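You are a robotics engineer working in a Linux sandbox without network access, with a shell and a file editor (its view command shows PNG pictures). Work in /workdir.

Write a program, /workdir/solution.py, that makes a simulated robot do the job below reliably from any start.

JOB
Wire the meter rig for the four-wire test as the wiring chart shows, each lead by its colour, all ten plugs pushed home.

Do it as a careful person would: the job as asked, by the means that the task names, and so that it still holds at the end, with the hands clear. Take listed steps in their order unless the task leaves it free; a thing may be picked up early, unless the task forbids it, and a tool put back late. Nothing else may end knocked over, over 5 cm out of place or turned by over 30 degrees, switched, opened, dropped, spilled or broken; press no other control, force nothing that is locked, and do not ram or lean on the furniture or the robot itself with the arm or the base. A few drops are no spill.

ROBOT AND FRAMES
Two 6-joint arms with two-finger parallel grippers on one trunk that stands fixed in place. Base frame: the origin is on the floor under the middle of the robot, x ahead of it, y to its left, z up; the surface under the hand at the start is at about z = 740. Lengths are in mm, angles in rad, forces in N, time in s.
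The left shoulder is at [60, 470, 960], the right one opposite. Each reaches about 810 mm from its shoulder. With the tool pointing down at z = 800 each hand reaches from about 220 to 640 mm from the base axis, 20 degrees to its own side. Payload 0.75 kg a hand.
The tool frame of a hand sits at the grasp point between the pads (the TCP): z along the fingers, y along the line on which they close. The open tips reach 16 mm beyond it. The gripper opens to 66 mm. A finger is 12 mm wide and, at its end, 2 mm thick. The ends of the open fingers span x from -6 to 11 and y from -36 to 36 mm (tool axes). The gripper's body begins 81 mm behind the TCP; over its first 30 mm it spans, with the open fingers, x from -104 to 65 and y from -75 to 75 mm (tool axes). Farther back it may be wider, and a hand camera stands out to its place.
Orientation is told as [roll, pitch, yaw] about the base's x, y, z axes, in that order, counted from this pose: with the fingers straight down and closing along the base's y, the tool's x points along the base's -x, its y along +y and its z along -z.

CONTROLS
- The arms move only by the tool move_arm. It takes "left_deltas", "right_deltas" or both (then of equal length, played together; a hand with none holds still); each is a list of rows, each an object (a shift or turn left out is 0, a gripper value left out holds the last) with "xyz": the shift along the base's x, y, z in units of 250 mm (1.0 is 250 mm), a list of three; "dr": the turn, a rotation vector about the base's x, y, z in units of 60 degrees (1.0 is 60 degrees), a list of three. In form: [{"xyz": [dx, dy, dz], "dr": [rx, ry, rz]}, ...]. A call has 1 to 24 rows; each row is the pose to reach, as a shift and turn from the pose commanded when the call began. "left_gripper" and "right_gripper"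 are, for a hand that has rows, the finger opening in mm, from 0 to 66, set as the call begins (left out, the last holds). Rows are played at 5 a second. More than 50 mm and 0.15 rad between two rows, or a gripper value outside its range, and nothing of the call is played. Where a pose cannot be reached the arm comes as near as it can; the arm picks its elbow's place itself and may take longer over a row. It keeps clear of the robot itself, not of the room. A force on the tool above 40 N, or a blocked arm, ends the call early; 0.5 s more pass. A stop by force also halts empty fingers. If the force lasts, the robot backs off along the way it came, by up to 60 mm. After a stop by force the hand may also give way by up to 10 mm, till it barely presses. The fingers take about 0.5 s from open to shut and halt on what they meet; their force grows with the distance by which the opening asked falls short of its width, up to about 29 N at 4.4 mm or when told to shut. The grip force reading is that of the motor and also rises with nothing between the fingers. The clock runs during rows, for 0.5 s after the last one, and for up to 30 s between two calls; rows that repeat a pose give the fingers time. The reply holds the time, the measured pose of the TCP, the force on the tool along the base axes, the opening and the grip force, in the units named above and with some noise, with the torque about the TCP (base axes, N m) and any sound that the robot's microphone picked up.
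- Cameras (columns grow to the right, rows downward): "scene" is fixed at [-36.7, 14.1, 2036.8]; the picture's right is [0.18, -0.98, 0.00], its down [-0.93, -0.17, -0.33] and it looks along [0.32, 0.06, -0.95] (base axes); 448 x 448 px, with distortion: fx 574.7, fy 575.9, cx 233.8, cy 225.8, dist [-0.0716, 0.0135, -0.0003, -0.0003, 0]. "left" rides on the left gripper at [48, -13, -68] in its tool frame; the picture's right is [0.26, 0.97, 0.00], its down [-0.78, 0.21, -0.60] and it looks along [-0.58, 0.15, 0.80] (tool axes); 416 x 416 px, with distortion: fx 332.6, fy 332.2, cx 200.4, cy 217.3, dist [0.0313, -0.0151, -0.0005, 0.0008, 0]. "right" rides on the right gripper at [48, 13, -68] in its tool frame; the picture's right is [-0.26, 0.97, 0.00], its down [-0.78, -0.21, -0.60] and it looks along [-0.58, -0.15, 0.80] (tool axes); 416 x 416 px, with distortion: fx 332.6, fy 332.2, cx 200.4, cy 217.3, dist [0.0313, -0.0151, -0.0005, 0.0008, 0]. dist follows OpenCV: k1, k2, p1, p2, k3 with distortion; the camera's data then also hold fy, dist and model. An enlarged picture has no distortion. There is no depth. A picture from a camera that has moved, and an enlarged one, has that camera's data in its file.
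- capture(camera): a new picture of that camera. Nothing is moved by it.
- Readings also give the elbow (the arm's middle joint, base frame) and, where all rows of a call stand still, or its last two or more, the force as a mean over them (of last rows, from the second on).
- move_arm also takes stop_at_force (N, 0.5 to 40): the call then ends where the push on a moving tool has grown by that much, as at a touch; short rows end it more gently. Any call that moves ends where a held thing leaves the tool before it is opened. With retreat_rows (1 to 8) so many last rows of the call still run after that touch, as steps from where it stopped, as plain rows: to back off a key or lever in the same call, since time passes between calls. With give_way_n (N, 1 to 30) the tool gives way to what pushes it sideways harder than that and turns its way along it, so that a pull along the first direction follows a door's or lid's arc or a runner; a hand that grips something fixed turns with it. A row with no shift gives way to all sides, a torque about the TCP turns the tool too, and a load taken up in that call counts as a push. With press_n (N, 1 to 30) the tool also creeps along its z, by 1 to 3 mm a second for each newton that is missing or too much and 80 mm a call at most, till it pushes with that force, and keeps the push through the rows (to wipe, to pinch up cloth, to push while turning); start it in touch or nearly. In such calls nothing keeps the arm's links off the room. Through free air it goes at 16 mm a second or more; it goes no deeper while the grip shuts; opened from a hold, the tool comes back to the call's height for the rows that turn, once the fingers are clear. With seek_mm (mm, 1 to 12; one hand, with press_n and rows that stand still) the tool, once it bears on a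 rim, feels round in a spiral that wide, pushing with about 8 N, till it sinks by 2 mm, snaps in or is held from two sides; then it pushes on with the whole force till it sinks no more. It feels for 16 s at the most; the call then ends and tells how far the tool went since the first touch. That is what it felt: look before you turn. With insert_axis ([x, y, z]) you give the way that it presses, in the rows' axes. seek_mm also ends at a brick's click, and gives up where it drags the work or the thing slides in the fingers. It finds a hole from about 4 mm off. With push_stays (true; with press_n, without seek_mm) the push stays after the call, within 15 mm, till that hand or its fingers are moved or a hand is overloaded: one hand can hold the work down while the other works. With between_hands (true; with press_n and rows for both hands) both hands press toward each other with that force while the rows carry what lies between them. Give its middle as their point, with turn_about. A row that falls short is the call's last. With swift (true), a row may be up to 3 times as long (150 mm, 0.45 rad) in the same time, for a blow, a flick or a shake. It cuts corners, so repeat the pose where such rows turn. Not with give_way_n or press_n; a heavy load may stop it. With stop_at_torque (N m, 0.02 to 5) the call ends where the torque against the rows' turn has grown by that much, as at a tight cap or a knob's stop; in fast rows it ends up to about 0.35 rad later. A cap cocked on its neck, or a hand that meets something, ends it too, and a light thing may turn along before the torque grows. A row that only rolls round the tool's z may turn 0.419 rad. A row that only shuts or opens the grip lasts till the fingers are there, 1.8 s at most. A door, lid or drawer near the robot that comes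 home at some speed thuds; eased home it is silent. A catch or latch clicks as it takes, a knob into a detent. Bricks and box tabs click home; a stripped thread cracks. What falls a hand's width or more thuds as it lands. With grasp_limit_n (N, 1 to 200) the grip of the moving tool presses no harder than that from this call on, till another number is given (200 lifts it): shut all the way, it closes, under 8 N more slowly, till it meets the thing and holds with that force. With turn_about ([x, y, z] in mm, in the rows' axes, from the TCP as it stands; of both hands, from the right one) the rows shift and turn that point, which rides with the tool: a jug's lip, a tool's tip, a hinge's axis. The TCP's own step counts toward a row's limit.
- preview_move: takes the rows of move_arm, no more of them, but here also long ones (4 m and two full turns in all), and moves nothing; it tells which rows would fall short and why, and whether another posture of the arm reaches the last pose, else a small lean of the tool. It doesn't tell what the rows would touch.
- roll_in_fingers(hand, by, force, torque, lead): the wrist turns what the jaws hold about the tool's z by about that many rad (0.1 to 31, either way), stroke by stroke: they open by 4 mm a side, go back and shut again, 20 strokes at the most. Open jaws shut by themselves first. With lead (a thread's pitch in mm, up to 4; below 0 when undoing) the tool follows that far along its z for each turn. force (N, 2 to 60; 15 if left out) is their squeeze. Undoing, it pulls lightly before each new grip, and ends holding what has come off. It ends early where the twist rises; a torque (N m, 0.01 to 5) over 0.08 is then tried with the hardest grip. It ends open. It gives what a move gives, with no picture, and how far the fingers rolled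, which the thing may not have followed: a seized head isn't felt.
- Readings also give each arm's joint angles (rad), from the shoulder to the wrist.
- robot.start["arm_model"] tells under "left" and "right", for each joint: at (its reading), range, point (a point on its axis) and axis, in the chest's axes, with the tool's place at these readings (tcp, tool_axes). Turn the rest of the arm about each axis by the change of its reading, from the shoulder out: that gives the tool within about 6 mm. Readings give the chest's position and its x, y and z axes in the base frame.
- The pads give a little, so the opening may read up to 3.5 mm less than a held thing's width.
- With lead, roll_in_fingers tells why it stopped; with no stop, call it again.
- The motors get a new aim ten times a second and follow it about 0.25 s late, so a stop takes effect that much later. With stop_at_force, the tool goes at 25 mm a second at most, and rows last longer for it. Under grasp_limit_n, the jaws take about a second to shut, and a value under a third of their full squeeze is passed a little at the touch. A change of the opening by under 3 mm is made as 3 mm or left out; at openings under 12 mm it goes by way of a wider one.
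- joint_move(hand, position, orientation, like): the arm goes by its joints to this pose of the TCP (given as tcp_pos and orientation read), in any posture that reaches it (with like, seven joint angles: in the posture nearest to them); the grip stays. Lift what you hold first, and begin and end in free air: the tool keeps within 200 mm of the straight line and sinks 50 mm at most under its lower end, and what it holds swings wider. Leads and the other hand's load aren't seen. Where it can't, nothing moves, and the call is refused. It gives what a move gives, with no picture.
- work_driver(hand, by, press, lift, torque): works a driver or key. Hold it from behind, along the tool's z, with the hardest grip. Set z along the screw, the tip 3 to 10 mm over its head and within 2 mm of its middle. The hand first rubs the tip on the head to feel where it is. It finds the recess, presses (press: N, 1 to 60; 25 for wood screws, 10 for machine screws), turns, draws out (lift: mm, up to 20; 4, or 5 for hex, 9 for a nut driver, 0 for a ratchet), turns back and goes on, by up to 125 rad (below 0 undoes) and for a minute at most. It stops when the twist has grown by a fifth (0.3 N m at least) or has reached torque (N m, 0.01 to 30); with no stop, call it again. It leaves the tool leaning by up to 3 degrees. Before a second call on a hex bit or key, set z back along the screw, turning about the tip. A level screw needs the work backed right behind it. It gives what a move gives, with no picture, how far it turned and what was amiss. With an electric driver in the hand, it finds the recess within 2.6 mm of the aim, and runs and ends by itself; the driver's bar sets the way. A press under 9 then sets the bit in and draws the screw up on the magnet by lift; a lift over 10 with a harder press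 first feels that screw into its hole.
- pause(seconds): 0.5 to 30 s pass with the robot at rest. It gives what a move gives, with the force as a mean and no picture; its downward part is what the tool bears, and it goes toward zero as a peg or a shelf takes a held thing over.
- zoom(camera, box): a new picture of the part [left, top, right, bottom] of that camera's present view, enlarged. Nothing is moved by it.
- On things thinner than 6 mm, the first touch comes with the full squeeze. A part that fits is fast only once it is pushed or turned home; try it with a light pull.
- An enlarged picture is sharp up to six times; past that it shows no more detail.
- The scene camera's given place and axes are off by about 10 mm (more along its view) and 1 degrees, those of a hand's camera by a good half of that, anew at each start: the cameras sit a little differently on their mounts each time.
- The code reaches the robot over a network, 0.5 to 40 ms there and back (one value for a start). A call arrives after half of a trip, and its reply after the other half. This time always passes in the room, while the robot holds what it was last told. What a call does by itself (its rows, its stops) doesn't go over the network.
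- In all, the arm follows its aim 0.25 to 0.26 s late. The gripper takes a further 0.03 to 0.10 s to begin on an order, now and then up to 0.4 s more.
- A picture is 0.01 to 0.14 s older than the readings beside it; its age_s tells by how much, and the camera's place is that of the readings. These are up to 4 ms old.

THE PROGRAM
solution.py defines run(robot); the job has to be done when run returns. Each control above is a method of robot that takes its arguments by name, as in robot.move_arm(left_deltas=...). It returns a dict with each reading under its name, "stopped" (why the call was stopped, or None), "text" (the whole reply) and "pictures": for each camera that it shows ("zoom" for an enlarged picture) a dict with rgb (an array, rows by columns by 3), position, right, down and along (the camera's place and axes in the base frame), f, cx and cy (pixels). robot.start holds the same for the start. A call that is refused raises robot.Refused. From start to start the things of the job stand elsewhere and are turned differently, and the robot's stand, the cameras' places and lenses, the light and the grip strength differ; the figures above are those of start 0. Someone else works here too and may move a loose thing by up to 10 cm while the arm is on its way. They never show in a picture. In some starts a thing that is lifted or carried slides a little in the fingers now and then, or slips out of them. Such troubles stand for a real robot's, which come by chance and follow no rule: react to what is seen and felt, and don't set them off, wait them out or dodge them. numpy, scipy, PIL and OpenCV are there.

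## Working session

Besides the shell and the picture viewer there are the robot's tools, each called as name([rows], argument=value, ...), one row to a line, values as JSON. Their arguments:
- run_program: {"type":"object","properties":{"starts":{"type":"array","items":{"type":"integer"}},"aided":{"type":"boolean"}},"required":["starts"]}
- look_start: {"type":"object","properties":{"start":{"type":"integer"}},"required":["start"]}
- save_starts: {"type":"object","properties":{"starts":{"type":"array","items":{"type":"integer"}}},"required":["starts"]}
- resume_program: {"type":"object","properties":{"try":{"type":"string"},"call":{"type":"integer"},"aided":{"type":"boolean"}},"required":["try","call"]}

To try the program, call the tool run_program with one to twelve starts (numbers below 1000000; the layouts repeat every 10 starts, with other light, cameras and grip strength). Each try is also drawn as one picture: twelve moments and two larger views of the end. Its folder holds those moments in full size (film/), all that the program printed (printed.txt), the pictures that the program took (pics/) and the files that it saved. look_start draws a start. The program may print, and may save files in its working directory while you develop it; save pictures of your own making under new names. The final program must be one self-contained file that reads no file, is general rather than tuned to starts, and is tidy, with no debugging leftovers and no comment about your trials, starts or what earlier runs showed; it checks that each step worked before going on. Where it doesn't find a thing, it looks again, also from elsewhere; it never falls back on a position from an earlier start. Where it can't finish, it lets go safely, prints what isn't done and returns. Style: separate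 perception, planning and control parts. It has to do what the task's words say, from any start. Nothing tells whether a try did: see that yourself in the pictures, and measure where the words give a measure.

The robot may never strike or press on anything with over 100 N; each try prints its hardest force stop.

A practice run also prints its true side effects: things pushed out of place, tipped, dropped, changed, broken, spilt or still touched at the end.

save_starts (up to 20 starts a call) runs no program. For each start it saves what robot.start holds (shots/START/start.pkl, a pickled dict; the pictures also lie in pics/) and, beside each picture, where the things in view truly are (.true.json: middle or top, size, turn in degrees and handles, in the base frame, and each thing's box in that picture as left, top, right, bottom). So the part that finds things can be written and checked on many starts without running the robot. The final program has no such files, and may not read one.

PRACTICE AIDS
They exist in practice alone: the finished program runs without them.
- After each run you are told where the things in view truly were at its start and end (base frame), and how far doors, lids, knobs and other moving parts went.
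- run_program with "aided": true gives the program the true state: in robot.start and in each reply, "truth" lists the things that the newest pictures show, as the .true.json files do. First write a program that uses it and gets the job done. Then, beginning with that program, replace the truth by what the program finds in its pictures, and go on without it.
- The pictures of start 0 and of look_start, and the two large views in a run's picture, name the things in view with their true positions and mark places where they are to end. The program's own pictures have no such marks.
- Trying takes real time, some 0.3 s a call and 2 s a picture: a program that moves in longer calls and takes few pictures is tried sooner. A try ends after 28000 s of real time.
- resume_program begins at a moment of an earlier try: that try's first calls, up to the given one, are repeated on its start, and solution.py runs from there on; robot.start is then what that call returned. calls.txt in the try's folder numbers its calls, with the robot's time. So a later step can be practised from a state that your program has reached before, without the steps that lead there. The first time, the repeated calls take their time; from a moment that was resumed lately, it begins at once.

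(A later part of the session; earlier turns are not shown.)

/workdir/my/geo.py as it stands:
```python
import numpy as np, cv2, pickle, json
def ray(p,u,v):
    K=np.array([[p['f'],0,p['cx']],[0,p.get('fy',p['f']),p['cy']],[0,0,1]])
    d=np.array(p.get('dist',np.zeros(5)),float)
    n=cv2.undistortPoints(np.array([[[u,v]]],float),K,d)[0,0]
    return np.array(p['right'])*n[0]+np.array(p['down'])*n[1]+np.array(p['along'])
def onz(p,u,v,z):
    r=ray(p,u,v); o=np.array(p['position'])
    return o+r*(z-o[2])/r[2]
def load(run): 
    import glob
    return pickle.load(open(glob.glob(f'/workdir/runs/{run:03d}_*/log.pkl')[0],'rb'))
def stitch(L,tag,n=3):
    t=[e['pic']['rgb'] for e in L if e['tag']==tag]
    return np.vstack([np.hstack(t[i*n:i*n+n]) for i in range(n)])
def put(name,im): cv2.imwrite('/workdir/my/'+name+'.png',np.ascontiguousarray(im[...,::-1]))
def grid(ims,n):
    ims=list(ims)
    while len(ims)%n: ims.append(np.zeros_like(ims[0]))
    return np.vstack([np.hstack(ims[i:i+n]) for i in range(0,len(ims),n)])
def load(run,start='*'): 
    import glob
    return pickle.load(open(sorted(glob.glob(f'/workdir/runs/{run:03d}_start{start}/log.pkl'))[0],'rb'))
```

```bash
cd /workdir && cat src/70_work.py exp/spy.py exp/e12.py
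```

```text
# ======================================================================
# Control: handling the plugs
# ======================================================================


class Wirer:
    """Takes the plugs to their sockets, one checked step at a time."""

    LIFT, LANE = 58.0, 85.0
    ORBITS = (0.5, 0.0, -0.45, 0.15)
    AIMS = ((0.0, 0.0), (0.0, 0.0), (0.0, -1.5), (0.0, 1.5), (1.5, 0.0), (-1.5, 0.0))
    RIM_DEPTH, USUAL_PUSH, HARDEST_PUSH, HIGHEST_READING = -13.0, 10.0, 26.0, 36.5
    MOST_STEPS = 60

    def __init__(self, bench, wiring):
        self.bench, self.wiring, self.calibration = bench, wiring, bench.calibration
        self.planner = Planner(bench.calibration, wiring, bench.seated)

    def grasp(self, hand, plug, view=None):
        found = self.planner.grasp(hand.side, plug, view)
        if not found:
            raise Trouble(f"the {hand.side} hand cannot take the {plug.colour} plug")
        return found[0]

    def approach(self, hand, plug):
        """Hover over a loose plug until two pictures agree on how it lies; returns it and the grasp."""
        pictures, grasp = [], self.grasp(hand, plug)
        for orbit in self.ORBITS:
            hand.travel(self.planner.hover(hand.side, plug, grasp, orbit), gap=WIDE_GAP)
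            seen, view = self.bench.look_again(hand, plug)
            if not seen:
                continue
            pictures.append(view.picture)
            exact = fit_lying_plug(pictures[-2:], seen) if len(pictures) > 1 else None
            if exact:
                return exact, self.grasp(hand, exact, view)
            found = self.planner.grasp(hand.side, seen)
            plug, grasp = (seen, found[0]) if found else (plug, grasp)
        raise Trouble(f"the pictures do not agree on how the {plug.colour} plug lies")

    def close_on(self, hand, plug, grasp):
        """Lower the open fingers round a plug and shut them; returns its pose in the tool frame."""
        tool = plug.pose @ tool_on_plug(grasp)
        place = apply(tool, FINGERTIP)
        hand.move(shifted(tool, 60.0 * Z), shifted(tool, 40.0 * Z), gap=PICK_GAP, hold=1)
        hand.move(shifted(tool, 22.0 * Z))
        for up in (12.0, 4.0, 0.0):
            hand.slide(place + up * Z - apply(hand.pose, FINGERTIP), FINGERTIP)
        way = hand.bring(FINGERTIP, place, 1.3, tries=2)
        debug('  down', way, hand.force)
        if np.linalg.norm(way) > 3.5:
            raise Trouble(f"the fingers do not get down round the {plug.colour} plug")
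        hand.grip(0.0, rows=4)
        debug('  gap', hand.gap)
        if not hand.holds_plug:
            raise Trouble(f"the fingers shut to {hand.gap:.1f} mm instead of on the {plug.colour} plug")
        return squared(inverse(hand.pose) @ plug.pose)

    def lift(self, hand, plug):
        """Raise a plug that has just been gripped, first drawing it from under any that are home."""
        under = max(apply(inverse(self.calibration.rig) @ plug.pose, PLUG_BOX)[:, 0]) + PLUG_LENGTH
        if under > 0 and any(self.planner.lies_before(plug, socket, 85.0, 35.0) for socket in self.bench.seated):
            hand.slide(7.0 * Z)
            hand.slide(-under * self.calibration.rig[:3, 0])
            hand.slide((self.LIFT - 7.0) * Z, hold=1)
        else:
            hand.slide(self.LIFT * Z, hold=1)

    def carry(self, hand, held, goal):
        """Take the plug to a pose by way of the lane before the rig, high enough to clear all plugs."""
        rig, route = self.calibration.rig, []
        for pose in (hand.pose @ held, goal):
            ahead, _, up = apply(inverse(rig), pose[:3, 3])
            route.append(shifted(pose, rig[:3, :3] @ (min(0.0, -self.LANE - ahead), 0.0, RIG_FOOT + BODY_HALF + self.LIFT - up)))
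        above = shifted(goal, (route[1][2, 3] - goal[2, 3]) * Z)
        hand.move(*(pose @ inverse(held) for pose in (*route, above, goal)), pace=22.0, hold=1)

    def withdraw(self, hand, distance=55.0):
        """Open the fingers a little and draw them back along themselves."""
        hand.grip(PICK_GAP)
        hand.relax()
        hand.slide(-15.0 * hand.pose[:3, 2], pace=8.0)
        hand.move(shifted(hand.pose, (distance - 15.0) * Z), hold=1)

    def lay_down(self, hand, held, place):
        self.carry(hand, held, shifted(place, 22.0 * Z))
        middle = apply(held, PLUG_MIDDLE)
        for up in (10.0, 2.0):
            hand.slide(apply(place, PLUG_MIDDLE) + up * Z - apply(hand.pose, middle), middle)
        self.withdraw(hand, Planner.HOVER)

    def push(self, hand, seat, held):
        """Push the held plug in, leaning against the arm's give so that it goes straight; returns whether it snapped."""
        into, axes = inverse(pose_of(self.calibration.rig[:3, :3], seat[:3, 3])), self.calibration.rig[:3, :3]
        pin = apply(held, 0.5 * PLUG_TIP)
        give = axes.T @ hand.compliance(pin, hand.pose)[:3] @ axes[:, 0]
        first = apply(into @ hand.pose, pin)[0]
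        command, trim, stopped = np.zeros(3), np.zeros(3), None
        hand.has_heard("snap")
        for _ in range(45):
            place = apply(into @ hand.pose, pin)
            depth, force = place[0] - 0.5 * PIN_LENGTH, max(0.0, command[0] - place[0] + first) / give[0]
            debug(f'   push {depth:.1f} N {force:.1f}', np.r_[place[1:], np.degrees(pose_gap(pose_of(axes), hand.pose @ held @ pose_of(turn(-np.arctan2((hand.pose @ held)[2, 1], (hand.pose @ held)[2, 2]) * X)))[4:])], hand.force, hand.heard)
            snapped = hand.has_heard("snap") or depth > 4.0
            if (snapped or stopped or np.linalg.norm(hand.force) > self.HIGHEST_READING
                    or force > (self.HARDEST_PUSH if depth > self.RIM_DEPTH else 9.0)):
                break
            trim[1:] -= 0.6 * place[1:]
            advance = max(2.0, 1.3 * give[0] * (depth > self.RIM_DEPTH))
            wanted = np.r_[command[0] + advance, give[1:] * (force + 0.5 * advance / give[0])] + trim
            stopped, command = hand.press(axes @ (wanted - command)), wanted
        debug('  pushed', f'{depth:.1f} N {force:.1f}', hand.force, np.linalg.norm(hand.force).round(1), 'snap' * int(snapped), 'bend', hand.angles[2].round(2), stopped and 'STOP')
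        if not stopped:
            hand.press(-axes @ give * force, rows=2)
        return snapped or hand.has_heard("snap")

    def leave_in(self, hand, socket):
        """Let go of a plug that has snapped in, and see how it sits."""
        colour = self.wiring[socket]
        self.bench.seated[socket] = Plug(colour, self.calibration.socket(socket), 0.0)
        for side in SIDES:
            del self.planner.setbacks[colour, side]
        self.withdraw(hand)
        self.bench.see_socket(hand, socket, colour)

    def pull_out(self, hand, seat, held):
        """Draw the held plug straight back, clear of the socket."""
        tip, axis = apply(held, PLUG_TIP), seat[:3, 0]
        if apply(inverse(seat) @ hand.pose, tip)[0] > 3.0:
            hand.press(-9.0 * hand.compliance(tip, hand.pose)[:3] @ axis, rows=4)
        hand.slide(apply(seat, -28.0 * X) - apply(hand.pose, tip), tip, pace=6.0)

    def insert(self, hand, held, seat):
        """Line the pin up with the socket and push the plug in; returns whether it went home."""
        tip = apply(held, PLUG_TIP)
        twist = hand.compliance(tip, seat @ inverse(held))[3:] @ seat[:3, 0]
        leaning = pose_of(turn(self.USUAL_PUSH * twist) @ seat[:3, :3], apply(seat, -20.0 * X))
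        hand.move(along(leaning, -PIN_LENGTH) @ inverse(held))
        for out in (13.0, 7.0, 2.0):
            hand.slide(apply(seat, -out * X) - apply(hand.pose, tip), tip)
        debug('  tip', apply(inverse(seat) @ hand.pose, tip))
        if self.push(hand, seat, held):
            return True
        self.pull_out(hand, seat, held)
        return False

    def plug_in(self, hand, socket, held):
        """Carry the held plug to its socket and push it home; returns None then, else how it is held."""
        colour = self.wiring[socket]
        for aim in (None, *self.AIMS):
            seen = self.bench.see_held(hand, colour, held)
            seat = None if seen is None else self.planner.seat(hand.side, socket, seen)
            held = held if seen is None else seen
            if seat is None:
                break
            if aim is None:
                self.carry(hand, held, along(seat, -46.0))
            elif self.insert(hand, held, shifted(seat, self.calibration.rig[:3, 1:3] @ aim)):
                return self.leave_in(hand, socket)
        return held

    def take_step(self, step):
        hand, colour = self.bench.hands[step.side], step.plug.colour
        plug, grasp = self.approach(hand, step.plug)
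        debug('  grasp', np.degrees(grasp[:2]), float(grasp[2]), grasp[3], pose_step(plug.pose) * DEG)
        held = self.close_on(hand, plug, grasp)
        self.lift(hand, plug)
        if step.socket is None:
            seen = self.bench.see_held(hand, colour, held)
            held = held if seen is None else seen
        else:
            held = self.plug_in(hand, step.socket, held)
            if held is None:
                return
        place = self.planner.resting_place(step, held, hand.pose, self.bench.loose, self.bench.views)
        if place is None:
            raise Trouble(f"there is no place to lay the {colour} plug down")
        debug('  lay', pose_step(place) * DEG)
        self.lay_down(hand, held, place)
        if step.socket is not None:
            raise Trouble(f"the {colour} plug did not go into its socket")

    def push_again(self, step):
        """Take hold of a plug that stands out of its socket and push it home, or else draw it out."""
        hand, seat = self.bench.hands[step.side], self.calibration.socket(step.socket)
        del self.bench.seated[step.socket]
        plug = step.plug._replace(pose=unrolled(step.plug.pose))
        grasp = self.grasp(hand, plug)
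        hand.travel(shifted(plug.pose @ tool_on_plug(grasp), Planner.HOVER * Z))
        held = self.close_on(hand, plug, grasp)
        if self.push(hand, seat, held):
            return self.leave_in(hand, step.socket)
        self.pull_out(hand, seat, held)
        if self.plug_in(hand, step.socket, held) is not None:
            raise Trouble(f"the {plug.colour} plug did not go home")

    def let_go(self, hand):
        """Put down on the mat whatever is still held, and raise the hand."""
        hand.relax()
        if hand.holds_plug:
            ahead, _, up = apply(inverse(self.calibration.rig) @ hand.pose, FINGERTIP)
            if up > RIG_FOOT + 14.0:
                hand.slide(min(0.0, -self.LANE - ahead) * self.calibration.rig[:3, 0])
                hand.slide((RIG_FOOT + 10.0 - up) * Z)
        self.withdraw(hand, Planner.HOVER)

    def open_sockets(self):
        return [socket for socket in range(len(self.wiring)) if not self.bench.is_home(socket)]

    def choose(self):
        """The next step and the method that takes it; None if there is none."""
        for socket in self.open_sockets():
            if socket in self.bench.seated:
                side = self.planner.servers(socket)[0]
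                return self.push_again, Step(self.bench.seated[socket], socket, side, side)
        colours = {self.wiring[socket] for socket in self.open_sockets()}
        for look in (self.bench.survey, self.bench.search):
            debug_tag(look.__name__)
            look(colours)
            debug('loose', *(f'{p.colour[:3]}({middle_of(p)[0]:.0f},{middle_of(p)[1]:.0f},{np.degrees(heading_of(p.pose)):.0f};{p.score:.2f})' for p in self.bench.loose))
            step = self.planner.next_step(self.bench.loose)
            if step:
                return self.take_step, step
        return None

    def wire(self):
        for _ in range(self.MOST_STEPS):
            if any([hand.has_heard("pop") for hand in self.bench.hands.values()]) or not self.open_sockets():
                debug_tag('inspect')
                self.bench.inspect(self.wiring)
            choice = self.open_sockets() and self.choose()
            if not choice:
                return
            take, step = choice
            debug('STEP', take.__name__, step.plug.colour, middle_of(step.plug)[:2].round(), step[1:])
            debug_tag('step')
            hand = self.bench.hands[step.side]
            try:
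                take(step)
            except Trouble as trouble:
                debug('TROUBLE', trouble)
                self.planner.setbacks[step.plug.colour, step.side] += 1
                self.let_go(hand)
            self.bench.park(hand)
import pickle, time
np.set_printoptions(precision=2, suppress=True, linewidth=200)
DEG = np.array([1, 1, 1, 57.3, 57.3, 57.3])
SPY = []
class Spy:
    """records every call (dev only)"""
    def __init__(s, robot):
        s.r = robot; s.start = robot.start; s.Refused = robot.Refused; s.log = []; s.tag = ''; SPY.append(s); s.out = open('dbg.txt', 'w')
    def __getattr__(s, name):
        def call(**kw):
            out = getattr(s.r, name)(**kw)
            keep = {k: v for k, v in out.items() if k != 'text'}
            if 'pictures' in keep and keep['pictures']:
                keep['pictures'] = {c: dict(p, rgb=cv2.imencode('.jpg', p['rgb'], [cv2.IMWRITE_JPEG_QUALITY, 97, cv2.IMWRITE_JPEG_SAMPLING_FACTOR, cv2.IMWRITE_JPEG_SAMPLING_FACTOR_444])[1]) for c, p in keep['pictures'].items()}
            s.log.append((name, kw, keep, s.tag))
            return out
        return call
    def save(s, **extra):
        pickle.dump(dict(start=s.start, log=s.log, **extra), open('log.pkl', 'wb')); s.out.close()
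def debug(*a):
    if SPY: print(f'[{len(SPY[0].log)}]', *a, file=SPY[0].out, flush=True)
def debug_tag(t):
    if SPY: SPY[0].tag = t
def debug_count(): return len(SPY[0].log)
def debug_set(hand, reply): hand.reply = reply
def run(robot):
    robot = Spy(robot); b = Bench(robot); cal = b.calibration
    try:
        b.calibrate()
        w = Wirer(b, ['black', 'red', 'red', 'yellow', 'yellow', 'green', 'blue', 'black', 'green', 'blue']); w.wire()
        print('open', w.open_sockets(), 'setbacks', dict(w.planner.setbacks), 'cpu', round(time.process_time()))
    finally:
        robot.save(cal=(cal.rig, {s: (a.offsets, a.mount, a.told_mount) for s, a in cal.arms.items()}))
```

run_program(starts=[2,5,6,7,8,9], aided=true)

```text
start 2: the program ran to its end; ended at 937 s after 1033 calls; force stops 1, the hardest at 40 N; side effects: none; picture: runs/018_start2/film.png
truly, at the start (base frame, mm): black patch lead middle [312.0, 97.0, 743.0]; black plug middle [408.0, 177.0, 746.0], turned -62.0 degrees; black plug middle [436.0, 120.0, 746.0], turned -71.0 degrees; red patch lead middle [280.0, -133.0, 742.0]; red plug middle [377.0, -53.0, 746.0], turned -66.0 degrees; red plug middle [404.0, -112.0, 746.0], turned -66.0 degrees; yellow patch lead middle [362.0, -91.0, 747.0]; yellow plug middle [486.0, -104.0, 746.0], turned -113.0 degrees; yellow plug middle [461.0, -163.0, 746.0], turned -113.0 degrees; green patch lead middle [337.0, 279.0, 742.0]; green plug middle [451.0, 331.0, 746.0], turned -80.0 degrees; green plug middle [462.0, 268.0, 746.0], turned -80.0 degrees; blue patch lead middle [296.0, 20.0, 743.0]; blue plug middle [414.0, 56.0, 746.0], turned -87.0 degrees; blue plug middle [420.0, -7.0, 746.0], turned -90.0 degrees
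truly, at the end (base frame, mm): black patch lead middle [404.0, 118.0, 755.0]; black plug middle [501.0, 265.0, 774.0], turned -89.0 degrees; black plug middle [492.0, -4.0, 750.0], turned -90.0 degrees; red patch lead middle [397.0, 199.0, 759.0]; red plug middle [502.0, 225.0, 774.0], turned -79.0 degrees; red plug middle [502.0, 163.0, 774.0], turned -90.0 degrees; yellow patch lead middle [403.0, 118.0, 766.0]; yellow plug middle [502.0, 123.0, 774.0], turned 93.0 degrees; yellow plug middle [502.0, 61.0, 774.0], turned -90.0 degrees; green patch lead middle [391.0, -25.0, 758.0]; green plug middle [502.0, 21.0, 774.0], turned -90.0 degrees; green plug middle [502.0, -121.0, 774.0], turned -90.0 degrees; blue patch lead middle [394.0, -62.0, 757.0]; blue plug middle [502.0, -19.0, 774.0], turned -90.0 degrees; blue plug middle [502.0, -161.0, 774.0], turned -90.0 degrees; motor parts holder middle [425.0, -595.0, 750.0], turned -90.0 degrees
open [7] setbacks {} cpu 87

start 5: the program ran to its end; ended at 1392 s after 1573 calls; force stops 0; side effects: none; picture: runs/018_start5/film.png
truly, at the start (base frame, mm): black patch lead middle [302.0, 220.0, 742.0]; black plug middle [425.0, 197.0, 746.0], turned -116.0 degrees; black plug middle [397.0, 139.0, 746.0], turned -116.0 degrees; red patch lead middle [291.0, -22.0, 744.0]; red plug middle [412.0, -47.0, 746.0], turned -115.0 degrees; red plug middle [386.0, -106.0, 746.0], turned -117.0 degrees; yellow patch lead middle [415.0, -205.0, 742.0]; yellow plug middle [540.0, -218.0, 746.0], turned -111.0 degrees; yellow plug middle [517.0, -278.0, 746.0], turned -111.0 degrees; green patch lead middle [269.0, 313.0, 742.0]; green plug middle [394.0, 324.0, 746.0], turned -100.0 degrees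; green plug middle [383.0, 261.0, 746.0], turned -100.0 degrees; blue patch lead middle [335.0, 49.0, 744.0]; blue plug middle [463.0, 65.0, 746.0], turned -97.0 degrees; blue plug middle [449.0, 4.0, 746.0], turned -100.0 degrees; wiring chart middle [739.0, 43.0, 873.0], turned -90.0 degrees
truly, at the end (base frame, mm): black patch lead middle [443.0, 103.0, 769.0]; black plug middle [502.0, -59.0, 774.0], turned -90.0 degrees; black plug middle [502.0, 265.0, 774.0], turned -89.0 degrees; red patch lead middle [440.0, 119.0, 761.0]; red plug middle [502.0, 163.0, 774.0], turned -90.0 degrees; yellow patch lead middle [386.0, 76.0, 758.0]; yellow plug middle [502.0, 123.0, 774.0], turned -89.0 degrees; yellow plug middle [502.0, 61.0, 774.0], turned -91.0 degrees; green patch lead middle [386.0, -48.0, 757.0]; green plug middle [502.0, 21.0, 774.0], turned -90.0 degrees; green plug middle [502.0, -121.0, 774.0], turned -90.0 degrees; blue patch lead middle [434.0, -42.0, 762.0]; blue plug middle [502.0, -19.0, 774.0], turned -90.0 degrees; blue plug middle [502.0, -160.0, 774.0], turned -91.0 degrees
open [] setbacks {} cpu 84

start 6: the program ran to its end; ended at 817 s after 931 calls; force stops 0; side effects: none; picture: runs/018_start6/film.png
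truly, at the start (base frame, mm): black patch lead middle [296.0, 127.0, 742.0]; black plug middle [398.0, 199.0, 746.0], turned -69.0 degrees; black plug middle [420.0, 140.0, 746.0], turned -69.0 degrees; red patch lead middle [257.0, -133.0, 742.0]; red plug middle [354.0, -53.0, 746.0], turned -65.0 degrees; red plug middle [380.0, -111.0, 746.0], turned -65.0 degrees; yellow patch lead middle [321.0, -291.0, 742.0]; yellow plug middle [401.0, -194.0, 746.0], turned -54.0 degrees; yellow plug middle [438.0, -246.0, 746.0], turned -54.0 degrees; green patch lead middle [259.0, 314.0, 742.0]; green plug middle [384.0, 330.0, 746.0], turned -98.0 degrees; green plug middle [375.0, 266.0, 746.0], turned -98.0 degrees; blue patch lead middle [270.0, 76.0, 744.0]; blue plug middle [394.0, 98.0, 746.0], turned -94.0 degrees; blue plug middle [388.0, 35.0, 746.0], turned -95.0 degrees
truly, at the end (base frame, mm): black patch lead middle [396.0, 124.0, 760.0]; black plug middle [452.0, 265.0, 774.0], turned -88.0 degrees; black plug middle [439.0, 153.0, 747.0], turned 1.0 degrees; red patch lead middle [366.0, 148.0, 767.0]; red plug middle [452.0, 225.0, 774.0], turned -90.0 degrees; red plug middle [451.0, 163.0, 774.0], turned -90.0 degrees; yellow patch lead middle [334.0, 86.0, 753.0]; yellow plug middle [452.0, 123.0, 774.0], turned -90.0 degrees; yellow plug middle [452.0, 61.0, 774.0], turned -90.0 degrees; green patch lead middle [383.0, 13.0, 768.0]; green plug middle [452.0, 21.0, 774.0], turned -91.0 degrees; green plug middle [452.0, -121.0, 774.0], turned -90.0 degrees; blue patch lead middle [336.0, -85.0, 758.0]; blue plug middle [452.0, -19.0, 774.0], turned -90.0 degrees; blue plug middle [452.0, -161.0, 774.0], turned -90.0 degrees
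open [7] setbacks {} cpu 63

start 7: the program crashed; ended at 773 s after 950 calls; force stops 3, the hardest at 40 N; side effects: fw black b is still touched; picture: runs/018_start7/film.png
truly, at the start (base frame, mm): black patch lead middle [323.0, 111.0, 743.0]; black plug middle [418.0, 192.0, 746.0], turned -61.0 degrees; black plug middle [446.0, 135.0, 746.0], turned -66.0 degrees; red patch lead middle [354.0, -72.0, 742.0]; red plug middle [479.0, -58.0, 746.0], turned -98.0 degrees; red plug middle [470.0, -121.0, 746.0], turned -98.0 degrees; yellow patch lead middle [399.0, -298.0, 742.0]; yellow plug middle [492.0, -214.0, 746.0], turned -63.0 degrees; yellow plug middle [521.0, -271.0, 746.0], turned -63.0 degrees; green patch lead middle [302.0, 313.0, 742.0]; green plug middle [427.0, 322.0, 746.0], turned -101.0 degrees; green plug middle [415.0, 259.0, 746.0], turned -101.0 degrees; blue patch lead middle [307.0, 33.0, 743.0]; blue plug middle [423.0, 53.0, 746.0], turned -100.0 degrees; blue plug middle [432.0, -13.0, 746.0], turned -96.0 degrees
truly, at the end (base frame, mm): black patch lead middle [343.0, -29.0, 750.0]; black plug middle [354.0, 115.0, 747.0], turned -23.0 degrees; black plug middle [496.0, -59.0, 776.0], turned -89.0 degrees; red patch lead middle [383.0, 193.0, 757.0]; red plug middle [502.0, 225.0, 774.0], turned -90.0 degrees; red plug middle [502.0, 163.0, 774.0], turned -90.0 degrees; yellow patch lead middle [399.0, -298.0, 742.0]; yellow plug middle [492.0, -214.0, 746.0], turned -63.0 degrees; yellow plug middle [521.0, -271.0, 746.0], turned -63.0 degrees; green patch lead middle [393.0, -74.0, 758.0]; green plug middle [502.0, 21.0, 774.0], turned -90.0 degrees; green plug middle [502.0, -121.0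, 774.0], turned -90.0 degrees; blue patch lead middle [387.0, -97.0, 756.0]; blue plug middle [502.0, -19.0, 774.0], turned -90.0 degrees; blue plug middle [502.0, -161.0, 774.0], turned -90.0 degrees; wiring chart middle [755.0, -24.0, 873.0], turned -83.0 degrees
Traceback (most recent call last):
  File "solution.py", line 1729, in wire
    take(step)
    ~~~~^^^^^^
  File "solution.py", line 1662, in take_step
    held = self.plug_in(hand, step.socket, held)
  File "solution.py", line 1648, in plug_in
    elif self.insert(hand, held, shifted(seat, self.calibration.rig[:3, 1:3] @ aim)):
         ~~~~~~~~~~~^^^^^^^^^^^^^^^^^^^^^^^^^^^^^^^^^^^^^^^^^^^^^^^^^^^^^^^^^^^^^^^^
  File "solution.py", line 1634, in insert
    self.pull_out(hand, seat, held)
    ~~~~~~~~~~~~~^^^^^^^^^^^^^^^^^^
  File "solution.py", line 1621, in pull_out
    hand.slide(apply(seat, -28.0 * X) - apply(hand.pose, tip), tip, pace=6.0)
    ~~~~~~~~~~^^^^^^^^^^^^^^^^^^^^^^^^^^^^^^^^^^^^^^^^^^^^^^^^^^^^^^^^^^^^^^^
  File "solution.py", line 1314, in slide
    raise Trouble(f"the {self.side} arm was stopped: {stopped}")
<run_path>.Trouble: the right arm was stopped: stopped in row 5 (right hand): the force on the tool passed its limit at 40 N (the readings are from after the stop); the commanded pose is now the measured one

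During handling of the above exception, another exception occurred:

Traceback (most recent call last):
  File "solution.py", line 1768, in run
    w = Wirer(b, ['black', 'red', 'red', 'yellow', 'yellow', 'green', 'blue', 'black', 'green', 'blue']); w.wire()
                                                                                                          ~~~~~~^^
  File "solution.py", line 1733, in wire
    self.let_go(hand)
    ~~~~~~~~~~~^^^^^^
  File "solution.py", line 1693, in let_go
    hand.slide(min(0.0, -self.LANE - ahead) * self.calibration.rig[:3, 0])
    ~~~~~~~~~~^^^^^^^^^^^^^^^^^^^^^^^^^^^^^^^^^^^^^^^^^^^^^^^^^^^^^^^^^^^^
  File "solution.py", line 1314, in slide
    raise Trouble(f"the {self.side} arm was stopped: {stopped}")
<run_path>.Trouble: the right arm was stopped: stopped in row 3 (right hand): the force on the tool passed its limit at 40 N (the readings are from after the stop); the commanded pose is now the measured one

start 8: the program ran to its end; ended at 925 s after 984 calls; force stops 0; side effects: none; picture: runs/018_start8/film.png
truly, at the start (base frame, mm): black patch lead middle [347.0, 202.0, 742.0]; black plug middle [462.0, 251.0, 746.0], turned -82.0 degrees; black plug middle [472.0, 188.0, 746.0], turned -82.0 degrees; red patch lead middle [317.0, -114.0, 742.0]; red plug middle [431.0, -62.0, 746.0], turned -80.0 degrees; red plug middle [441.0, -125.0, 746.0], turned -80.0 degrees; yellow patch lead middle [379.0, -222.0, 742.0]; yellow plug middle [504.0, -215.0, 746.0], turned -102.0 degrees; yellow plug middle [491.0, -277.0, 746.0], turned -102.0 degrees; green patch lead middle [370.0, 288.0, 742.0]; green plug middle [472.0, 361.0, 746.0], turned -69.0 degrees; green plug middle [495.0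, 301.0, 746.0], turned -69.0 degrees; blue patch lead middle [284.0, 96.0, 742.0]; blue plug middle [410.0, 92.0, 746.0], turned -107.0 degrees; blue plug middle [391.0, 31.0, 746.0], turned -107.0 degrees
truly, at the end (base frame, mm): black patch lead middle [454.0, 97.0, 782.0]; black plug middle [502.0, -58.0, 774.0], turned -91.0 degrees; black plug middle [501.0, 265.0, 774.0], turned -89.0 degrees; red patch lead middle [444.0, 122.0, 774.0]; red plug middle [502.0, 163.0, 774.0], turned -90.0 degrees; yellow patch lead middle [384.0, 89.0, 754.0]; yellow plug middle [502.0, 123.0, 774.0], turned -90.0 degrees; yellow plug middle [502.0, 61.0, 774.0], turned -90.0 degrees; green patch lead middle [386.0, -49.0, 758.0]; green plug middle [502.0, 21.0, 774.0], turned -91.0 degrees; green plug middle [502.0, -121.0, 774.0], turned -90.0 degrees; blue patch lead middle [385.0, -88.0, 757.0]; blue plug middle [502.0, -19.0, 774.0], turned -90.0 degrees; blue plug middle [502.0, -161.0, 774.0], turned -90.0 degrees
open [] setbacks {} cpu 73

start 9: the program ran to its end; ended at 1732 s after 1966 calls; force stops 2, the hardest at 40 N; side effects: none; picture: runs/018_start9/film.png
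truly, at the start (base frame, mm): black patch lead middle [316.0, 238.0, 743.0]; black plug middle [435.0, 198.0, 746.0], turned -122.0 degrees; black plug middle [398.0, 146.0, 746.0], turned -126.0 degrees; red patch lead middle [360.0, -71.0, 742.0]; red plug middle [485.0, -55.0, 746.0], turned -97.0 degrees; red plug middle [476.0, -118.0, 746.0], turned -97.0 degrees; yellow patch lead middle [282.0, -249.0, 742.0]; yellow plug middle [357.0, -149.0, 746.0], turned -52.0 degrees; yellow plug middle [397.0, -200.0, 746.0], turned -52.0 degrees; green patch lead middle [369.0, 305.0, 743.0]; green plug middle [498.0, 309.0, 746.0], turned -99.0 degrees; green plug middle [477.0, 252.0, 746.0], turned -104.0 degrees; blue patch lead middle [308.0, 37.0, 742.0]; blue plug middle [433.0, 54.0, 746.0], turned -97.0 degrees; blue plug middle [424.0, -10.0, 746.0], turned -97.0 degrees
truly, at the end (base frame, mm): black patch lead middle [427.0, 102.0, 759.0]; black plug middle [502.0, 265.0, 774.0], turned -89.0 degrees; black plug middle [502.0, -59.0, 774.0], turned -90.0 degrees; red patch lead middle [414.0, 153.0, 759.0]; red plug middle [502.0, 163.0, 774.0], turned 107.0 degrees; yellow patch lead middle [383.0, 95.0, 758.0]; yellow plug middle [502.0, 123.0, 774.0], turned -90.0 degrees; yellow plug middle [502.0, 61.0, 774.0], turned -89.0 degrees; green patch lead middle [386.0, -44.0, 757.0]; green plug middle [502.0, 21.0, 774.0], turned -90.0 degrees; green plug middle [502.0, -121.0, 774.0], turned -90.0 degrees; blue patch lead middle [386.0, -85.0, 756.0]; blue plug middle [502.0, -19.0, 774.0], turned -90.0 degrees; blue plug middle [502.0, -161.0, 774.0], turned -90.0 degrees
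open [] setbacks {} cpu 92
```

```bash
cd /workdir && for s in 2 6 7; do echo == $s; grep -E 'STEP|TROUBLE|STOP|pushed|lay' runs/018_start$s/dbg.txt | cut -c1-170; done
```

```text
== 2
[124] STEP take_step black [397. 174.] (None, 'left', 'left', {'green', 'blue', 'red'})
[137]   lay [397.   288.   746.71   0.     0.     0.  ]
[152] STEP take_step red [368. -56.] (1, 'left', 'left', ())
[190]   pushed -0.6 N 18.7 [-30.8  12.4   7.7] 34.1 snap bend 1.71 None
[204] STEP take_step red [404.  -8.] (2, 'left', 'left', ())
[215] TROUBLE the fingers do not get down round the red plug
[227] STEP take_step red [402.  -7.] (2, 'left', 'left', ())
[269]   pushed 0.4 N 18.9 [-28.8  12.3  -0.6] 31.3 snap bend 1.43 None
[283] STEP take_step blue [407.  28.] (9, 'right', 'right', ())
[325]   pushed -3.2 N 21.9 [-34.9 -16.6   2.8] 38.7  bend 1.38 None
[353]   pushed 0.7 N 14.2 [-21.5  -7.8   3.3] 23.1 snap bend 1.37 None
[367] STEP take_step blue [420.  73.] (6, 'left', 'right', ())
[402]   pushed -3.3 N 12.8 [-30.   21.2   6.5] 37.3  bend 1.1 None
[429]   pushed -2.8 N 16.9 [-33.1  18.7   5.7] 38.4  bend 1.09 None
[462]   pushed 1.0 N 16.3 [-23.7   9.7   4.2] 26.0 snap bend 1.1 None
[476] STEP take_step yellow [331. 103.] (4, 'left', 'left', ())
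[489]   lay [373.    72.   746.51   0.     0.   -70.01]
[495] TROUBLE the yellow plug did not go into its socket
[508] STEP take_step yellow [367.  86.] (4, 'left', 'left', ())
[545]   pushed 0.7 N 14.6 [-23.8  11.7   2.3] 26.6 snap bend 1.3 None
[559] STEP take_step green [452. 267.] (None, 'left', 'right', ())
[571]   lay [385.   -48.   748.05 -10.     0.     0.  ]
[586] STEP take_step green [372. -55.] (8, 'right', 'right', ())
[626]   pushed -3.2 N 17.7 [-32.5 -16.2   4. ] 36.5  bend 1.39 None
[656]   pushed -3.4 N 19.6 [-34.  -16.4   4.6] 38.0  bend 1.37 None
[675]   pushed -13.3 N 9.4 [-16.1  -7.6   5.3] 18.6  bend 1.44 None
[694]   pushed -14.0 N 9.1 [-16.8  -6.2  -2.1] 18.0  bend 1.52 None
[720]   pushed -2.5 N 14.4 [-31.6 -17.7   6.5] 36.8  bend 1.39 None
[734] STEP take_step green [392. 205.] (5, 'left', 'left', ())
[767]   pushed -15.2 N 9.6 [-6.1 -2.4  0.5] 6.6  bend 1.37 None
[769] TROUBLE the left arm was stopped: stopped in row 5 (left hand): the force on the tool passed its limit at 40 N (the readings are from after the stop); the commanded
[801] STEP take_step green [477.  20.] (5, 'left', 'left', ())
[841]   pushed 1.7 N 15.4 [-19.8  11.1   1.6] 22.8 snap bend 1.36 None
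[855] STEP take_step red [402.  89.] (1, 'left', 'left', ())
[894]   pushed 0.4 N 16.2 [-20.8   6.7  -1.2] 21.9 snap bend 1.61 None
[908] STEP take_step yellow [472. 116.] (3, 'left', 'left', ())
[947]   pushed 1.1 N 14.1 [-27.   13.3   4.1] 30.4 snap bend 1.38 None
[961] STEP take_step black [306. 150.] (0, 'left', 'left', ())
[1001]   pushed -4.5 N 24.5 [-35.6  10.1   4.6] 37.3  bend 1.75 None
== 6
[124] STEP take_step red [350. -55.] (1, 'left', 'left', ())
[162]   pushed 0.8 N 16.8 [-20.7   4.9  -1. ] 21.3 snap bend 1.81 None
[176] STEP take_step black [396. 197.] (None, 'left', 'left', {'blue', 'red', 'green'})
[190]   lay [337.   300.   747.38   0.     0.     0.  ]
[205] STEP take_step red [337.  22.] (2, 'left', 'left', ())
[250]   pushed -3.2 N 26.0 [-30.9  10.5   0.9] 32.6  bend 1.62 None
[264] STEP take_step yellow [ 397. -197.] (None, 'right', 'right', {'blue', 'green'})
[277]   lay [ 325.   -216.    746.91    0.      0.      0.  ]
[292] STEP take_step blue [385.  35.] (9, 'right', 'right', ())
[335]   pushed -6.2 N 27.0 [-34.6 -14.4   6.4] 38.0  bend 1.71 None
[368]   pushed -6.6 N 26.4 [-32.9 -13.2   1.8] 35.5  bend 1.71 None
[396]   pushed 1.2 N 14.1 [-19.8  -9.3   5.4] 22.5 snap bend 1.74 None
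[410] STEP take_step blue [387.  90.] (6, 'left', 'right', ())
[443]   pushed -15.0 N 9.3 [-8.2  2.1 -5.4] 10.0  bend 1.4 None
[472]   pushed 1.1 N 17.0 [-25.   12.5   3.1] 28.1 snap bend 1.3 None
[486] STEP take_step yellow [ 315. -207.] (None, 'right', 'left', ())
[498]   lay [325.    48.   747.14   0.     0.     0.  ]
[513] STEP take_step yellow [311.  50.] (3, 'left', 'left', ())
[553]   pushed 0.6 N 16.4 [-19.5   7.    2. ] 20.8 snap bend 1.47 None
[567] STEP take_step yellow [ 380. -187.] (4, 'right', 'left', ())
[582]   lay [385.    48.   748.79  10.     0.     0.  ]
[588] TROUBLE the yellow plug did not go into its socket
[600] STEP take_step yellow [375.  41.] (4, 'left', 'left', ())
[640]   pushed -0.7 N 17.0 [-19.8   7.1   2. ] 21.1 snap bend 1.36 None
[654] STEP take_step green [373. 266.] (None, 'left', 'right', ())
[666]   lay [361.   -60.   748.66 -10.     0.     0.  ]
[681] STEP take_step green [344. -60.] (8, 'right', 'right', ())
[726]   pushed -5.1 N 26.4 [-34.6 -12.7   3.1] 37.0  bend 1.48 None
[760]   pushed -5.2 N 25.3 [-34.2 -14.    5.4] 37.3  bend 1.47 None
[790]   pushed 1.4 N 17.2 [-22.1  -6.8   2.7] 23.3 snap bend 1.47 None
[804] STEP take_step green [346. 237.] (5, 'left', 'left', ())
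[842]   pushed 1.1 N 14.4 [-18.9   8.6   2.9] 21.0 snap bend 1.33 None
[856] STEP take_step black [364. 128.] (0, 'left', 'left', ())
[899]   pushed -1.5 N 26.9 [-32.5   8.9  -1.7] 33.7  bend 1.83 None
== 7
[124] STEP take_step black [415. 185.] (None, 'left', 'left', {'green', 'blue', 'red'})
[136]   lay [349.   108.   745.03   0.     0.     0.  ]
[151] STEP take_step red [472. -63.] (1, 'left', 'left', ())
[191]   pushed -3.3 N 27.6 [-32.1  10.3   2.1] 33.8  bend 1.82 None
[221]   pushed -3.3 N 26.5 [-26.6   5.2  -3. ] 27.3  bend 1.82 None
[246]   pushed 0.1 N 14.1 [-18.2   5.4   2.1] 19.1 snap bend 1.84 None
[260] STEP take_step red [434. -77.] (2, 'left', 'left', ())
[306]   pushed -4.1 N 27.1 [-29.5   7.2   1.2] 30.4  bend 1.65 None
[340]   pushed -3.2 N 27.0 [-25.2   3.7  -2.9] 25.6  bend 1.67 None
[343] TROUBLE the left arm was stopped: stopped in row 4 (left hand): the force on the tool passed its limit at 40 N (the readings are from after the stop); the commanded
[357] STEP take_step red [433. 162.] (2, 'left', 'left', ())
[403]   pushed -4.2 N 27.2 [-33.4  11.6  -6.3] 35.9  bend 1.4 None
[434]   pushed -5.5 N 22.2 [-35.8  12.4   4.9] 38.2  bend 1.42 None
[463]   pushed 0.3 N 14.9 [-20.3   5.8   2.6] 21.3 snap bend 1.4 None
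[477] STEP take_step blue [426. -16.] (9, 'right', 'right', ())
[523]   pushed -3.1 N 27.2 [-36.3 -13.5   1.6] 38.8  bend 1.5 None
[559]   pushed -3.6 N 27.3 [-36.  -12.7   0.6] 38.2  bend 1.48 None
[587]   pushed 1.3 N 13.8 [-20.9  -6.9   4.8] 22.5 snap bend 1.48 None
[601] STEP take_step blue [429.  48.] (6, 'right', 'right', ())
[642]   pushed 1.7 N 18.3 [-21.5 -10.7   2.2] 24.1 snap bend 1.34 None
[656] STEP take_step green [412. 256.] (None, 'left', 'right', ())
[668]   lay [409.   -72.   748.61 -20.     0.     0.  ]
[683] STEP take_step green [392. -72.] (8, 'right', 'right', ())
[728]   pushed -3.0 N 24.0 [-34.8 -13.8   2.9] 37.5  bend 1.4 None
[742] STEP take_step green [356. 208.] (5, 'left', 'left', ())
[788]   pushed -2.8 N 27.1 [ 1.6 -2.1  0.4] 2.7  bend 1.17 STOP
[820]   pushed -4.0 N 24.1 [-37.4  13.8  -0.7] 39.9  bend 1.08 None
[849]   pushed 0.9 N 17.5 [-24.1   8.    3.2] 25.6 snap bend 1.17 None
[863] STEP take_step black [413. 114.] (7, 'right', 'right', ())
[910]   pushed -4.2 N 26.8 [-32.9 -15.    3.7] 36.3  bend 1.38 None
[946]   pushed -2.7 N 27.0 [-30.7 -10.    1.9] 32.3  bend 1.41 None
[949] TROUBLE the right arm was stopped: stopped in row 5 (right hand): the force on the tool passed its limit at 40 N (the readings are from after the stop); the command
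```

```bash
cd /workdir && cat my/track.py my/show.py my/lib.py | head -120
```

```text
# usage: track.py run start colour [from to] : true places of that colour's plugs whenever they change
import pickle,sys,numpy as np
D=pickle.load(open(f'/workdir/runs/{int(sys.argv[1]):03d}_start{sys.argv[2]}/log.pkl','rb')); last=None
lo,hi=(int(sys.argv[4]),int(sys.argv[5])) if len(sys.argv)>4 else (0,1e9)
for i,(n,kw,out,tag) in enumerate(D['log']):
    P=sorted([(*map(int,t['centre']),int(t['yaw']+90)) for t in out.get('truth') or [] if t['name']==sys.argv[3]+' plug'],key=lambda p:-p[1])
    if len(P)==2 and lo<=i<=hi and (last is None or np.abs(np.array(P)-last)[:,:3].max()>6): print(i,P,end='; '); last=np.array(P)
    if lo<=i<=hi and out.get('heard'): print(f'<{i} {out["heard"]}>',end=' ')
# usage: show.py run start idx...   (indices of zoom calls, 0-based; a-b = all zooms in range)
exec(open('my/lib.py').read())
D=load(int(sys.argv[1]),int(sys.argv[2])); cal=restore(D); want=set()
for a in sys.argv[3:]:
    lo,_,hi=a.partition('-'); want|=set(range(int(lo),int(hi or lo)+1))
ims=[]
for i,tag,s,box,p,tr in pictures(D,cal):
    if i in want:
        im=np.ascontiguousarray(np.clip(255*(p.rgb/255.)**0.8,0,255).astype(np.uint8)[::-1,::-1]); im=cv2.resize(im,(312,312),interpolation=cv2.INTER_AREA)
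        cv2.putText(im,f'{i} {s[0]}',(4,14),0,0.5,(255,255,0),1); ims.append(im)
put('show',grid(ims[:15],min(5,len(ims))))
import sys,glob,pickle,json,time; sys.path.insert(0,'/workdir/my')
from geo import load,put,grid
for f in sorted(glob.glob('/workdir/src/*.py')): exec(compile(open(f).read(),f,'exec'))
np.set_printoptions(precision=2,suppress=True,linewidth=200)
def start(i): return pickle.load(open(f'/workdir/shots/{i}/start.pkl','rb'))
MN={'left':pose_of(turn([-0.5443,-0.419,1.263]),[47.5,-12.45,-67.55]),'right':pose_of(turn([-0.448,-0.582,1.758]),[47.5,12.45,-67.55])}
def draw(pic,edges_from,pose,im=None,col=(255,0,255),margin=0.3,up=1):
    if im is None: im=cv2.resize(pic.rgb.astype(np.uint8),None,fx=up,fy=up,interpolation=cv2.INTER_CUBIC)
    e=edges_from(apply(inverse(pose),pic.pose[:3,3])); P=apply(pose,e.points); P=P[pic.shows(P,margin)]
    for u,v in np.round((pic.project(P)+0.5)*up-0.5).astype(int): im[v,u]=col
    return im
def restore(D):
    cal=Calibration(D['start']); cal.rig=D['cal'][0]
    for s,(o,m,t) in D['cal'][1].items(): a=cal.arms[s]; a.offsets,a.mount,a.told_mount=o,m,t
    return cal
def pictures(D,cal=None):
    """yield (index, tag, side, box, HandPicture, truth) for each zoom"""
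    cal=cal or restore(D); last={s:D['start'] for s in SIDES}
    for i,(name,kw,out,tag) in enumerate(D['log']):
        if name=='zoom' and kw['camera'] in SIDES:
            s=kw['camera']; r=last[s]; q=np.array(r[s+'_joint angles'])[Kinematics.MOVING]
            yield i,tag,s,kw['box'],HandPicture(out['pictures']['zoom'],cal.arms[s],q,r[s+'_finger_gap']),out.get('truth')
        elif 'left_tcp_pos' in out: last={s:out for s in SIDES}
DEG = np.array([1, 1, 1, 57.3, 57.3, 57.3])
VERBOSE=[False]
def debug(*a):
    if VERBOSE[0]: print(*a)
def debug_tag(t): pass
def debug_set(*a): pass
_load=load
def load(run,st='*'):
    D=_load(run,st)
    for l in D['log']:
        for p in (l[2].get('pictures') or {}).values():
            if p['rgb'].ndim<3: p['rgb']=cv2.imdecode(p['rgb'],1)
    return D
WIRING=['black', 'red', 'red', 'yellow', 'yellow', 'green', 'blue', 'black', 'green', 'blue']
```

```bash
cd /workdir && cat my/pushes.py; sed -n '/^\[151\] STEP/,/^\[260\] STEP/p' runs/018_start7/dbg.txt | cut -c1-150 | awk 'NR<90'
```

```text
import re,sys,glob
for f in sorted(sum((glob.glob(f'/workdir/runs/{int(a):03d}_start*/dbg.txt') for a in sys.argv[1:]),[])):
    cur=[]; print(f.split('/')[-2])
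    for l in open(f):
        m=re.search(r'push (-?[\d.]+) N ([\d.]+) \[(.*?)\] \[(.*?)\]',l)
        if 'STEP' in l: step=re.search(r'STEP \w+ (\w+) .*\((\w+), .(\w)',l).groups()
        if m: cur.append((float(m[1]),float(m[2]),[float(v) for v in m[3].split()],[float(v) for v in m[4].split()]))
        if 'pushed' in l:
            snap='snap' in l; c=cur[-2] if snap else cur[-1]; e=[x for x in cur if x[0]<-12.5][-1]
            print(f' {l.split()[0]:7s}{step[0][:3]}{step[1]}{step[2]} n{len(cur):2d} {"ok" if snap else "NO"} entry N{e[1]:.0f} yz {e[2][0]:.1f} {e[2][1]:.1f} | end d{c[0]:.1f} N{c[1]:.0f} yz {c[2][0]:.1f} {c[2][1]:.1f} F {c[3][0]:.0f} {c[3][1]:.0f} {c[3][2]:.0f} max {max(sum(v*v for v in x[3])**.5 for x in cur):.0f}'); cur=[]
[151] STEP take_step red [472. -63.] (1, 'left', 'left', ())
[155]   lying 490 0.96 0.81 [ 1.11  0.42  0.21 -0.51  0.35  1.42]
[155]   grasp [ 30. -12.] -19.0 False [490.45 -63.41 745.6    0.03   0.36  -8.58]
[160]   down [ 0.39  0.65 -0.17] [-10.9  16.9   4.7]
[161]   gap 11.1
[163]   held 125 0.98 [ 0.75  0.47  0.49  1.6  -0.66  0.9 ] 11.1
[165]   held 126 0.98 [0.01 0.44 0.03 1.29 0.   0.84] 11.1
[169]   tip [-0.91 -0.25  0.81]
[169]    push -17.4 N 0.0 [-0.32  0.71 -0.72  0.49] [-6.3  5.2  3. ] 
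[170]    push -15.8 N 0.3 [-0.02  0.93 -0.73  0.49] [-7.3  5.7  3. ] 
[171]    push -14.3 N 0.8 [ 1.07 -0.11 -0.63  0.6 ] [-7.7  5.8  4.3] 
[172]    push -12.9 N 1.4 [ 0.25 -0.3  -0.64  0.55] [-7.8  5.9  3.8] 
[173]    push -11.5 N 1.9 [ 0.15 -0.63 -0.54  0.58] [-10.5   7.1   3.9] 
[174]    push -10.4 N 2.8 [-0.17 -0.93 -0.49  0.55] [-11.3   7.6   5.1] 
[175]    push -10.0 N 4.2 [-0.17 -0.88 -0.35  0.32] [-12.8   6.8   4.8] 
[176]    push -9.6 N 5.7 [ 0.08 -0.56 -0.16  0.14] [-12.6   6.2   2.2] 
[177]    push -9.3 N 7.3 [ 0.07 -0.56  0.04  0.23] [-15.9   8.    2.8] 
[178]    push -7.2 N 7.2 [ 0.57  0.03 -0.1  -0.2 ] [-11.    4.4   2.4] 
[179]    push -5.6 N 7.5 [0.58 0.09 0.02 0.23] [-16.4   8.9   3.2] 
[180]    push -5.2 N 9.0 [0.51 0.04 0.12 0.29] [-18.7  10.1   4.8] 
[181]    push -4.5 N 10.2 [ 0.32 -0.1   0.22  0.29] [-20.4   9.8   5.3] 
[182]    push -4.1 N 11.8 [ 0.28 -0.22  0.26  0.17] [-21.5  10.1   6.1] 
[183]    push -4.1 N 13.5 [ 0.21 -0.34  0.52  0.11] [-23.7  10.7   7. ] 
[184]    push -4.0 N 15.3 [ 0.13 -0.42  0.73 -0.03] [-23.6  10.3   5.2] 
[185]    push -3.8 N 17.0 [ 0.11 -0.44  0.82 -0.26] [-24.1   9.4   4.9] 
[186]    push -3.6 N 18.6 [ 0.02 -0.5   0.97 -0.49] [-25.    8.6   4.9] 
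[187]    push -3.5 N 20.4 [-0.07 -0.59  1.18 -0.49] [-28.9   9.8   5.3] 
[188]    push -3.3 N 22.1 [-0.01 -0.76  1.32 -0.66] [-29.4   9.6   4. ] 
[189]    push -3.4 N 24.0 [-0.18 -0.81  1.47 -1.  ] [-30.4   9.    2.9] 
[190]    push -3.3 N 25.8 [-0.14 -0.85  1.79 -0.94] [-32.7   9.8   2.2] 
[191]    push -3.3 N 27.6 [-0.25 -0.91  1.94 -1.17] [-32.1  10.3   2.1] 
[191]   pushed -3.3 N 27.6 [-32.1  10.3   2.1] 33.8  bend 1.82 None
[195]   held 119 0.97 [-0.15  0.3  -0.36 -0.98  0.87  0.43] 10.9
[199]   tip [-2.3  -0.51 -0.03]
[199]    push -18.8 N 0.0 [-0.6  -0.14 -0.75  0.67] [-7.2  4.2  3.9] 
[200]    push -17.2 N 0.4 [ 1.12  0.09 -0.76  0.67] [-5.8  4.8  4. ] 
[201]    push -14.8 N 0.0 [ 0.58  0.52 -0.78  0.61] [-6.8  5.5  4.8] 
[202]    push -12.9 N 0.1 [-0.01 -0.57 -0.79  0.61] [-7.4  5.   4.2] 
[203]    push -12.2 N 1.3 [-0.11 -0.79 -0.72  0.89] [-10.6   7.    5.9] 
[204]    push -11.9 N 2.9 [-0.12 -0.86 -0.53  0.6 ] [-10.3   5.9   3.4] 
[205]    push -10.7 N 3.7 [ 0.07 -0.92 -0.34  0.38] [-11.8   5.7   4.6] 
[206]    push -10.3 N 5.1 [ 0.07 -0.93 -0.3   0.18] [-11.8   6.2   2.9] 
[207]    push -9.7 N 6.4 [ 0.07 -0.7  -0.09  0.23] [-14.5   8.    3.2] 
[208]    push -7.8 N 6.5 [ 0.47 -0.35 -0.13 -0.23] [-11.2   5.5   2.2] 
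[209]    push -6.1 N 6.8 [ 0.41 -0.24 -0.13 -0.11] [-11.5   7.    1.4] 
[210]    push -5.1 N 7.7 [ 0.25 -0.06 -0.02  0.  ] [-14.7   7.4   2.5] 
[211]    push -4.7 N 9.2 [ 0.33 -0.14  0.13  0.06] [-17.1   8.6   2. ] 
[212]    push -4.2 N 10.6 [ 0.3  -0.3   0.28  0.  ] [-20.4   8.4   4.4] 
[213]    push -4.0 N 12.3 [ 0.33 -0.29  0.48  0.  ] [-21.7   8.5   4.1] 
[214]    push -3.9 N 14.0 [ 0.24 -0.34  0.63 -0.2 ] [-22.7   8.8   4.2] 
[215]    push -3.8 N 15.8 [ 0.2  -0.39  0.73 -0.31] [-23.1   8.6   3.3] 
[216]    push -3.5 N 17.4 [-0.15 -0.77  0.94 -0.43] [-27.1  10.7   4.9] 
[217]    push -3.5 N 19.2 [-0.24 -0.97  1.2  -0.6 ] [-26.    9.1   3.1] 
[218]    push -3.4 N 21.0 [-0.23 -1.05  1.39 -0.82] [-25.8   7.4   2.4] 
[219]    push -3.3 N 22.8 [-0.19 -1.07  1.44 -0.99] [-26.6   7.3   1.3] 
[220]    push -3.3 N 24.7 [-0.22 -1.2   1.75 -1.11] [-27.1   8.    0.2] 
[221]    push -3.3 N 26.5 [-0.26 -1.25  1.9  -1.36] [-26.6   5.2  -3. ] 
[221]   pushed -3.3 N 26.5 [-26.6   5.2  -3. ] 27.3  bend 1.82 None
[225]   held 118 0.99 [-0.33  0.14 -0.75 -1.18  1.61  0.02] 10.8
[229]   tip [-2.3  -1.12  0.36]
[229]    push -18.8 N 0.0 [-1.2   0.3  -0.4   0.56] [-7.7  5.3  4.1] 
[230]    push -16.8 N 0.0 [ 1.38  0.44 -0.47  0.63] [-7.   5.1  4.1] 
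[231]    push -15.0 N 0.2 [ 0.18 -0.05 -0.48  0.63] [-7.3  4.7  4.2] 
[232]    push -13.4 N 0.6 [-0.16  0.35 -0.38  0.67] [-8.9  6.1  5.3] 
[233]    push -13.3 N 2.3 [-0.32  0.04 -0.38  0.76] [-13.    8.    6.6] 
[234]    push -13.3 N 4.2 [-0.37 -0.13 -0.18  0.45] [-12.5   6.3   5.9] 
[235]    push -13.2 N 6.0 [-0.38 -0.28 -0.04  0.19] [-14.7   6.3   6.8] 
[236]    push -13.2 N 7.8 [-0.59 -0.43  0.11 -0.03] [-14.9   5.4   5.7] 
[237]    push -10.6 N 7.2 [ 0.08 -0.07  0.08 -0.44] [-11.5   5.    3. ] 
[238]    push -9.4 N 8.0 [-0.06  0.1   0.19 -0.27] [-14.5   6.7   4.1] 
[239]    push -6.5 N 7.1 [ 0.1   0.27  0.1  -0.61] [-12.    4.2   1.5] 
[240]    push -5.1 N 7.8 [-0.1   0.06  0.17 -0.25] [-14.1   6.8   3.8] 
[241]    push -4.5 N 9.1 [ 0.    0.07  0.16 -0.25] [-16.7   7.3   5.4] 
[242]    push -3.7 N 10.2 [-0.07 -0.01  0.36 -0.25] [-19.7   9.    5.3] 
[243]    push -3.5 N 11.8 [-0.07 -0.    0.36 -0.25] [-20.4   8.4   6.2] 
[244]    push -3.3 N 13.5 [-0.01 -0.06  0.51 -0.36] [-22.    8.2   7.2] 
[245]    push -2.8 N 14.9 [-0.08 -0.03  0.76 -0.62] [-23.8   8.9   5. ] 
[246]    push 0.1 N 14.1 [ 0.19  0.13  0.67 -1.01] [-18.2   5.4   2.1] snap
[246]   pushed 0.1 N 14.1 [-18.2   5.4   2.1] 19.1 snap bend 1.84 None
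[251]   seated red 0.71 [ 0.73  0.24 -0.38 -1.38 -2.19  0.59] 0.98
[260] loose blu(418,48,-4;0.97) red(434,-77,-64;0.97) blu(427,-14,-10;0.96) yel(514,-277,26;0.95) yel(485,-221,26;0.95) bla(433,128,22;0.93) gre(425,3
[260] STEP take_step red [434. -77.] (2, 'left', 'left', ())
```

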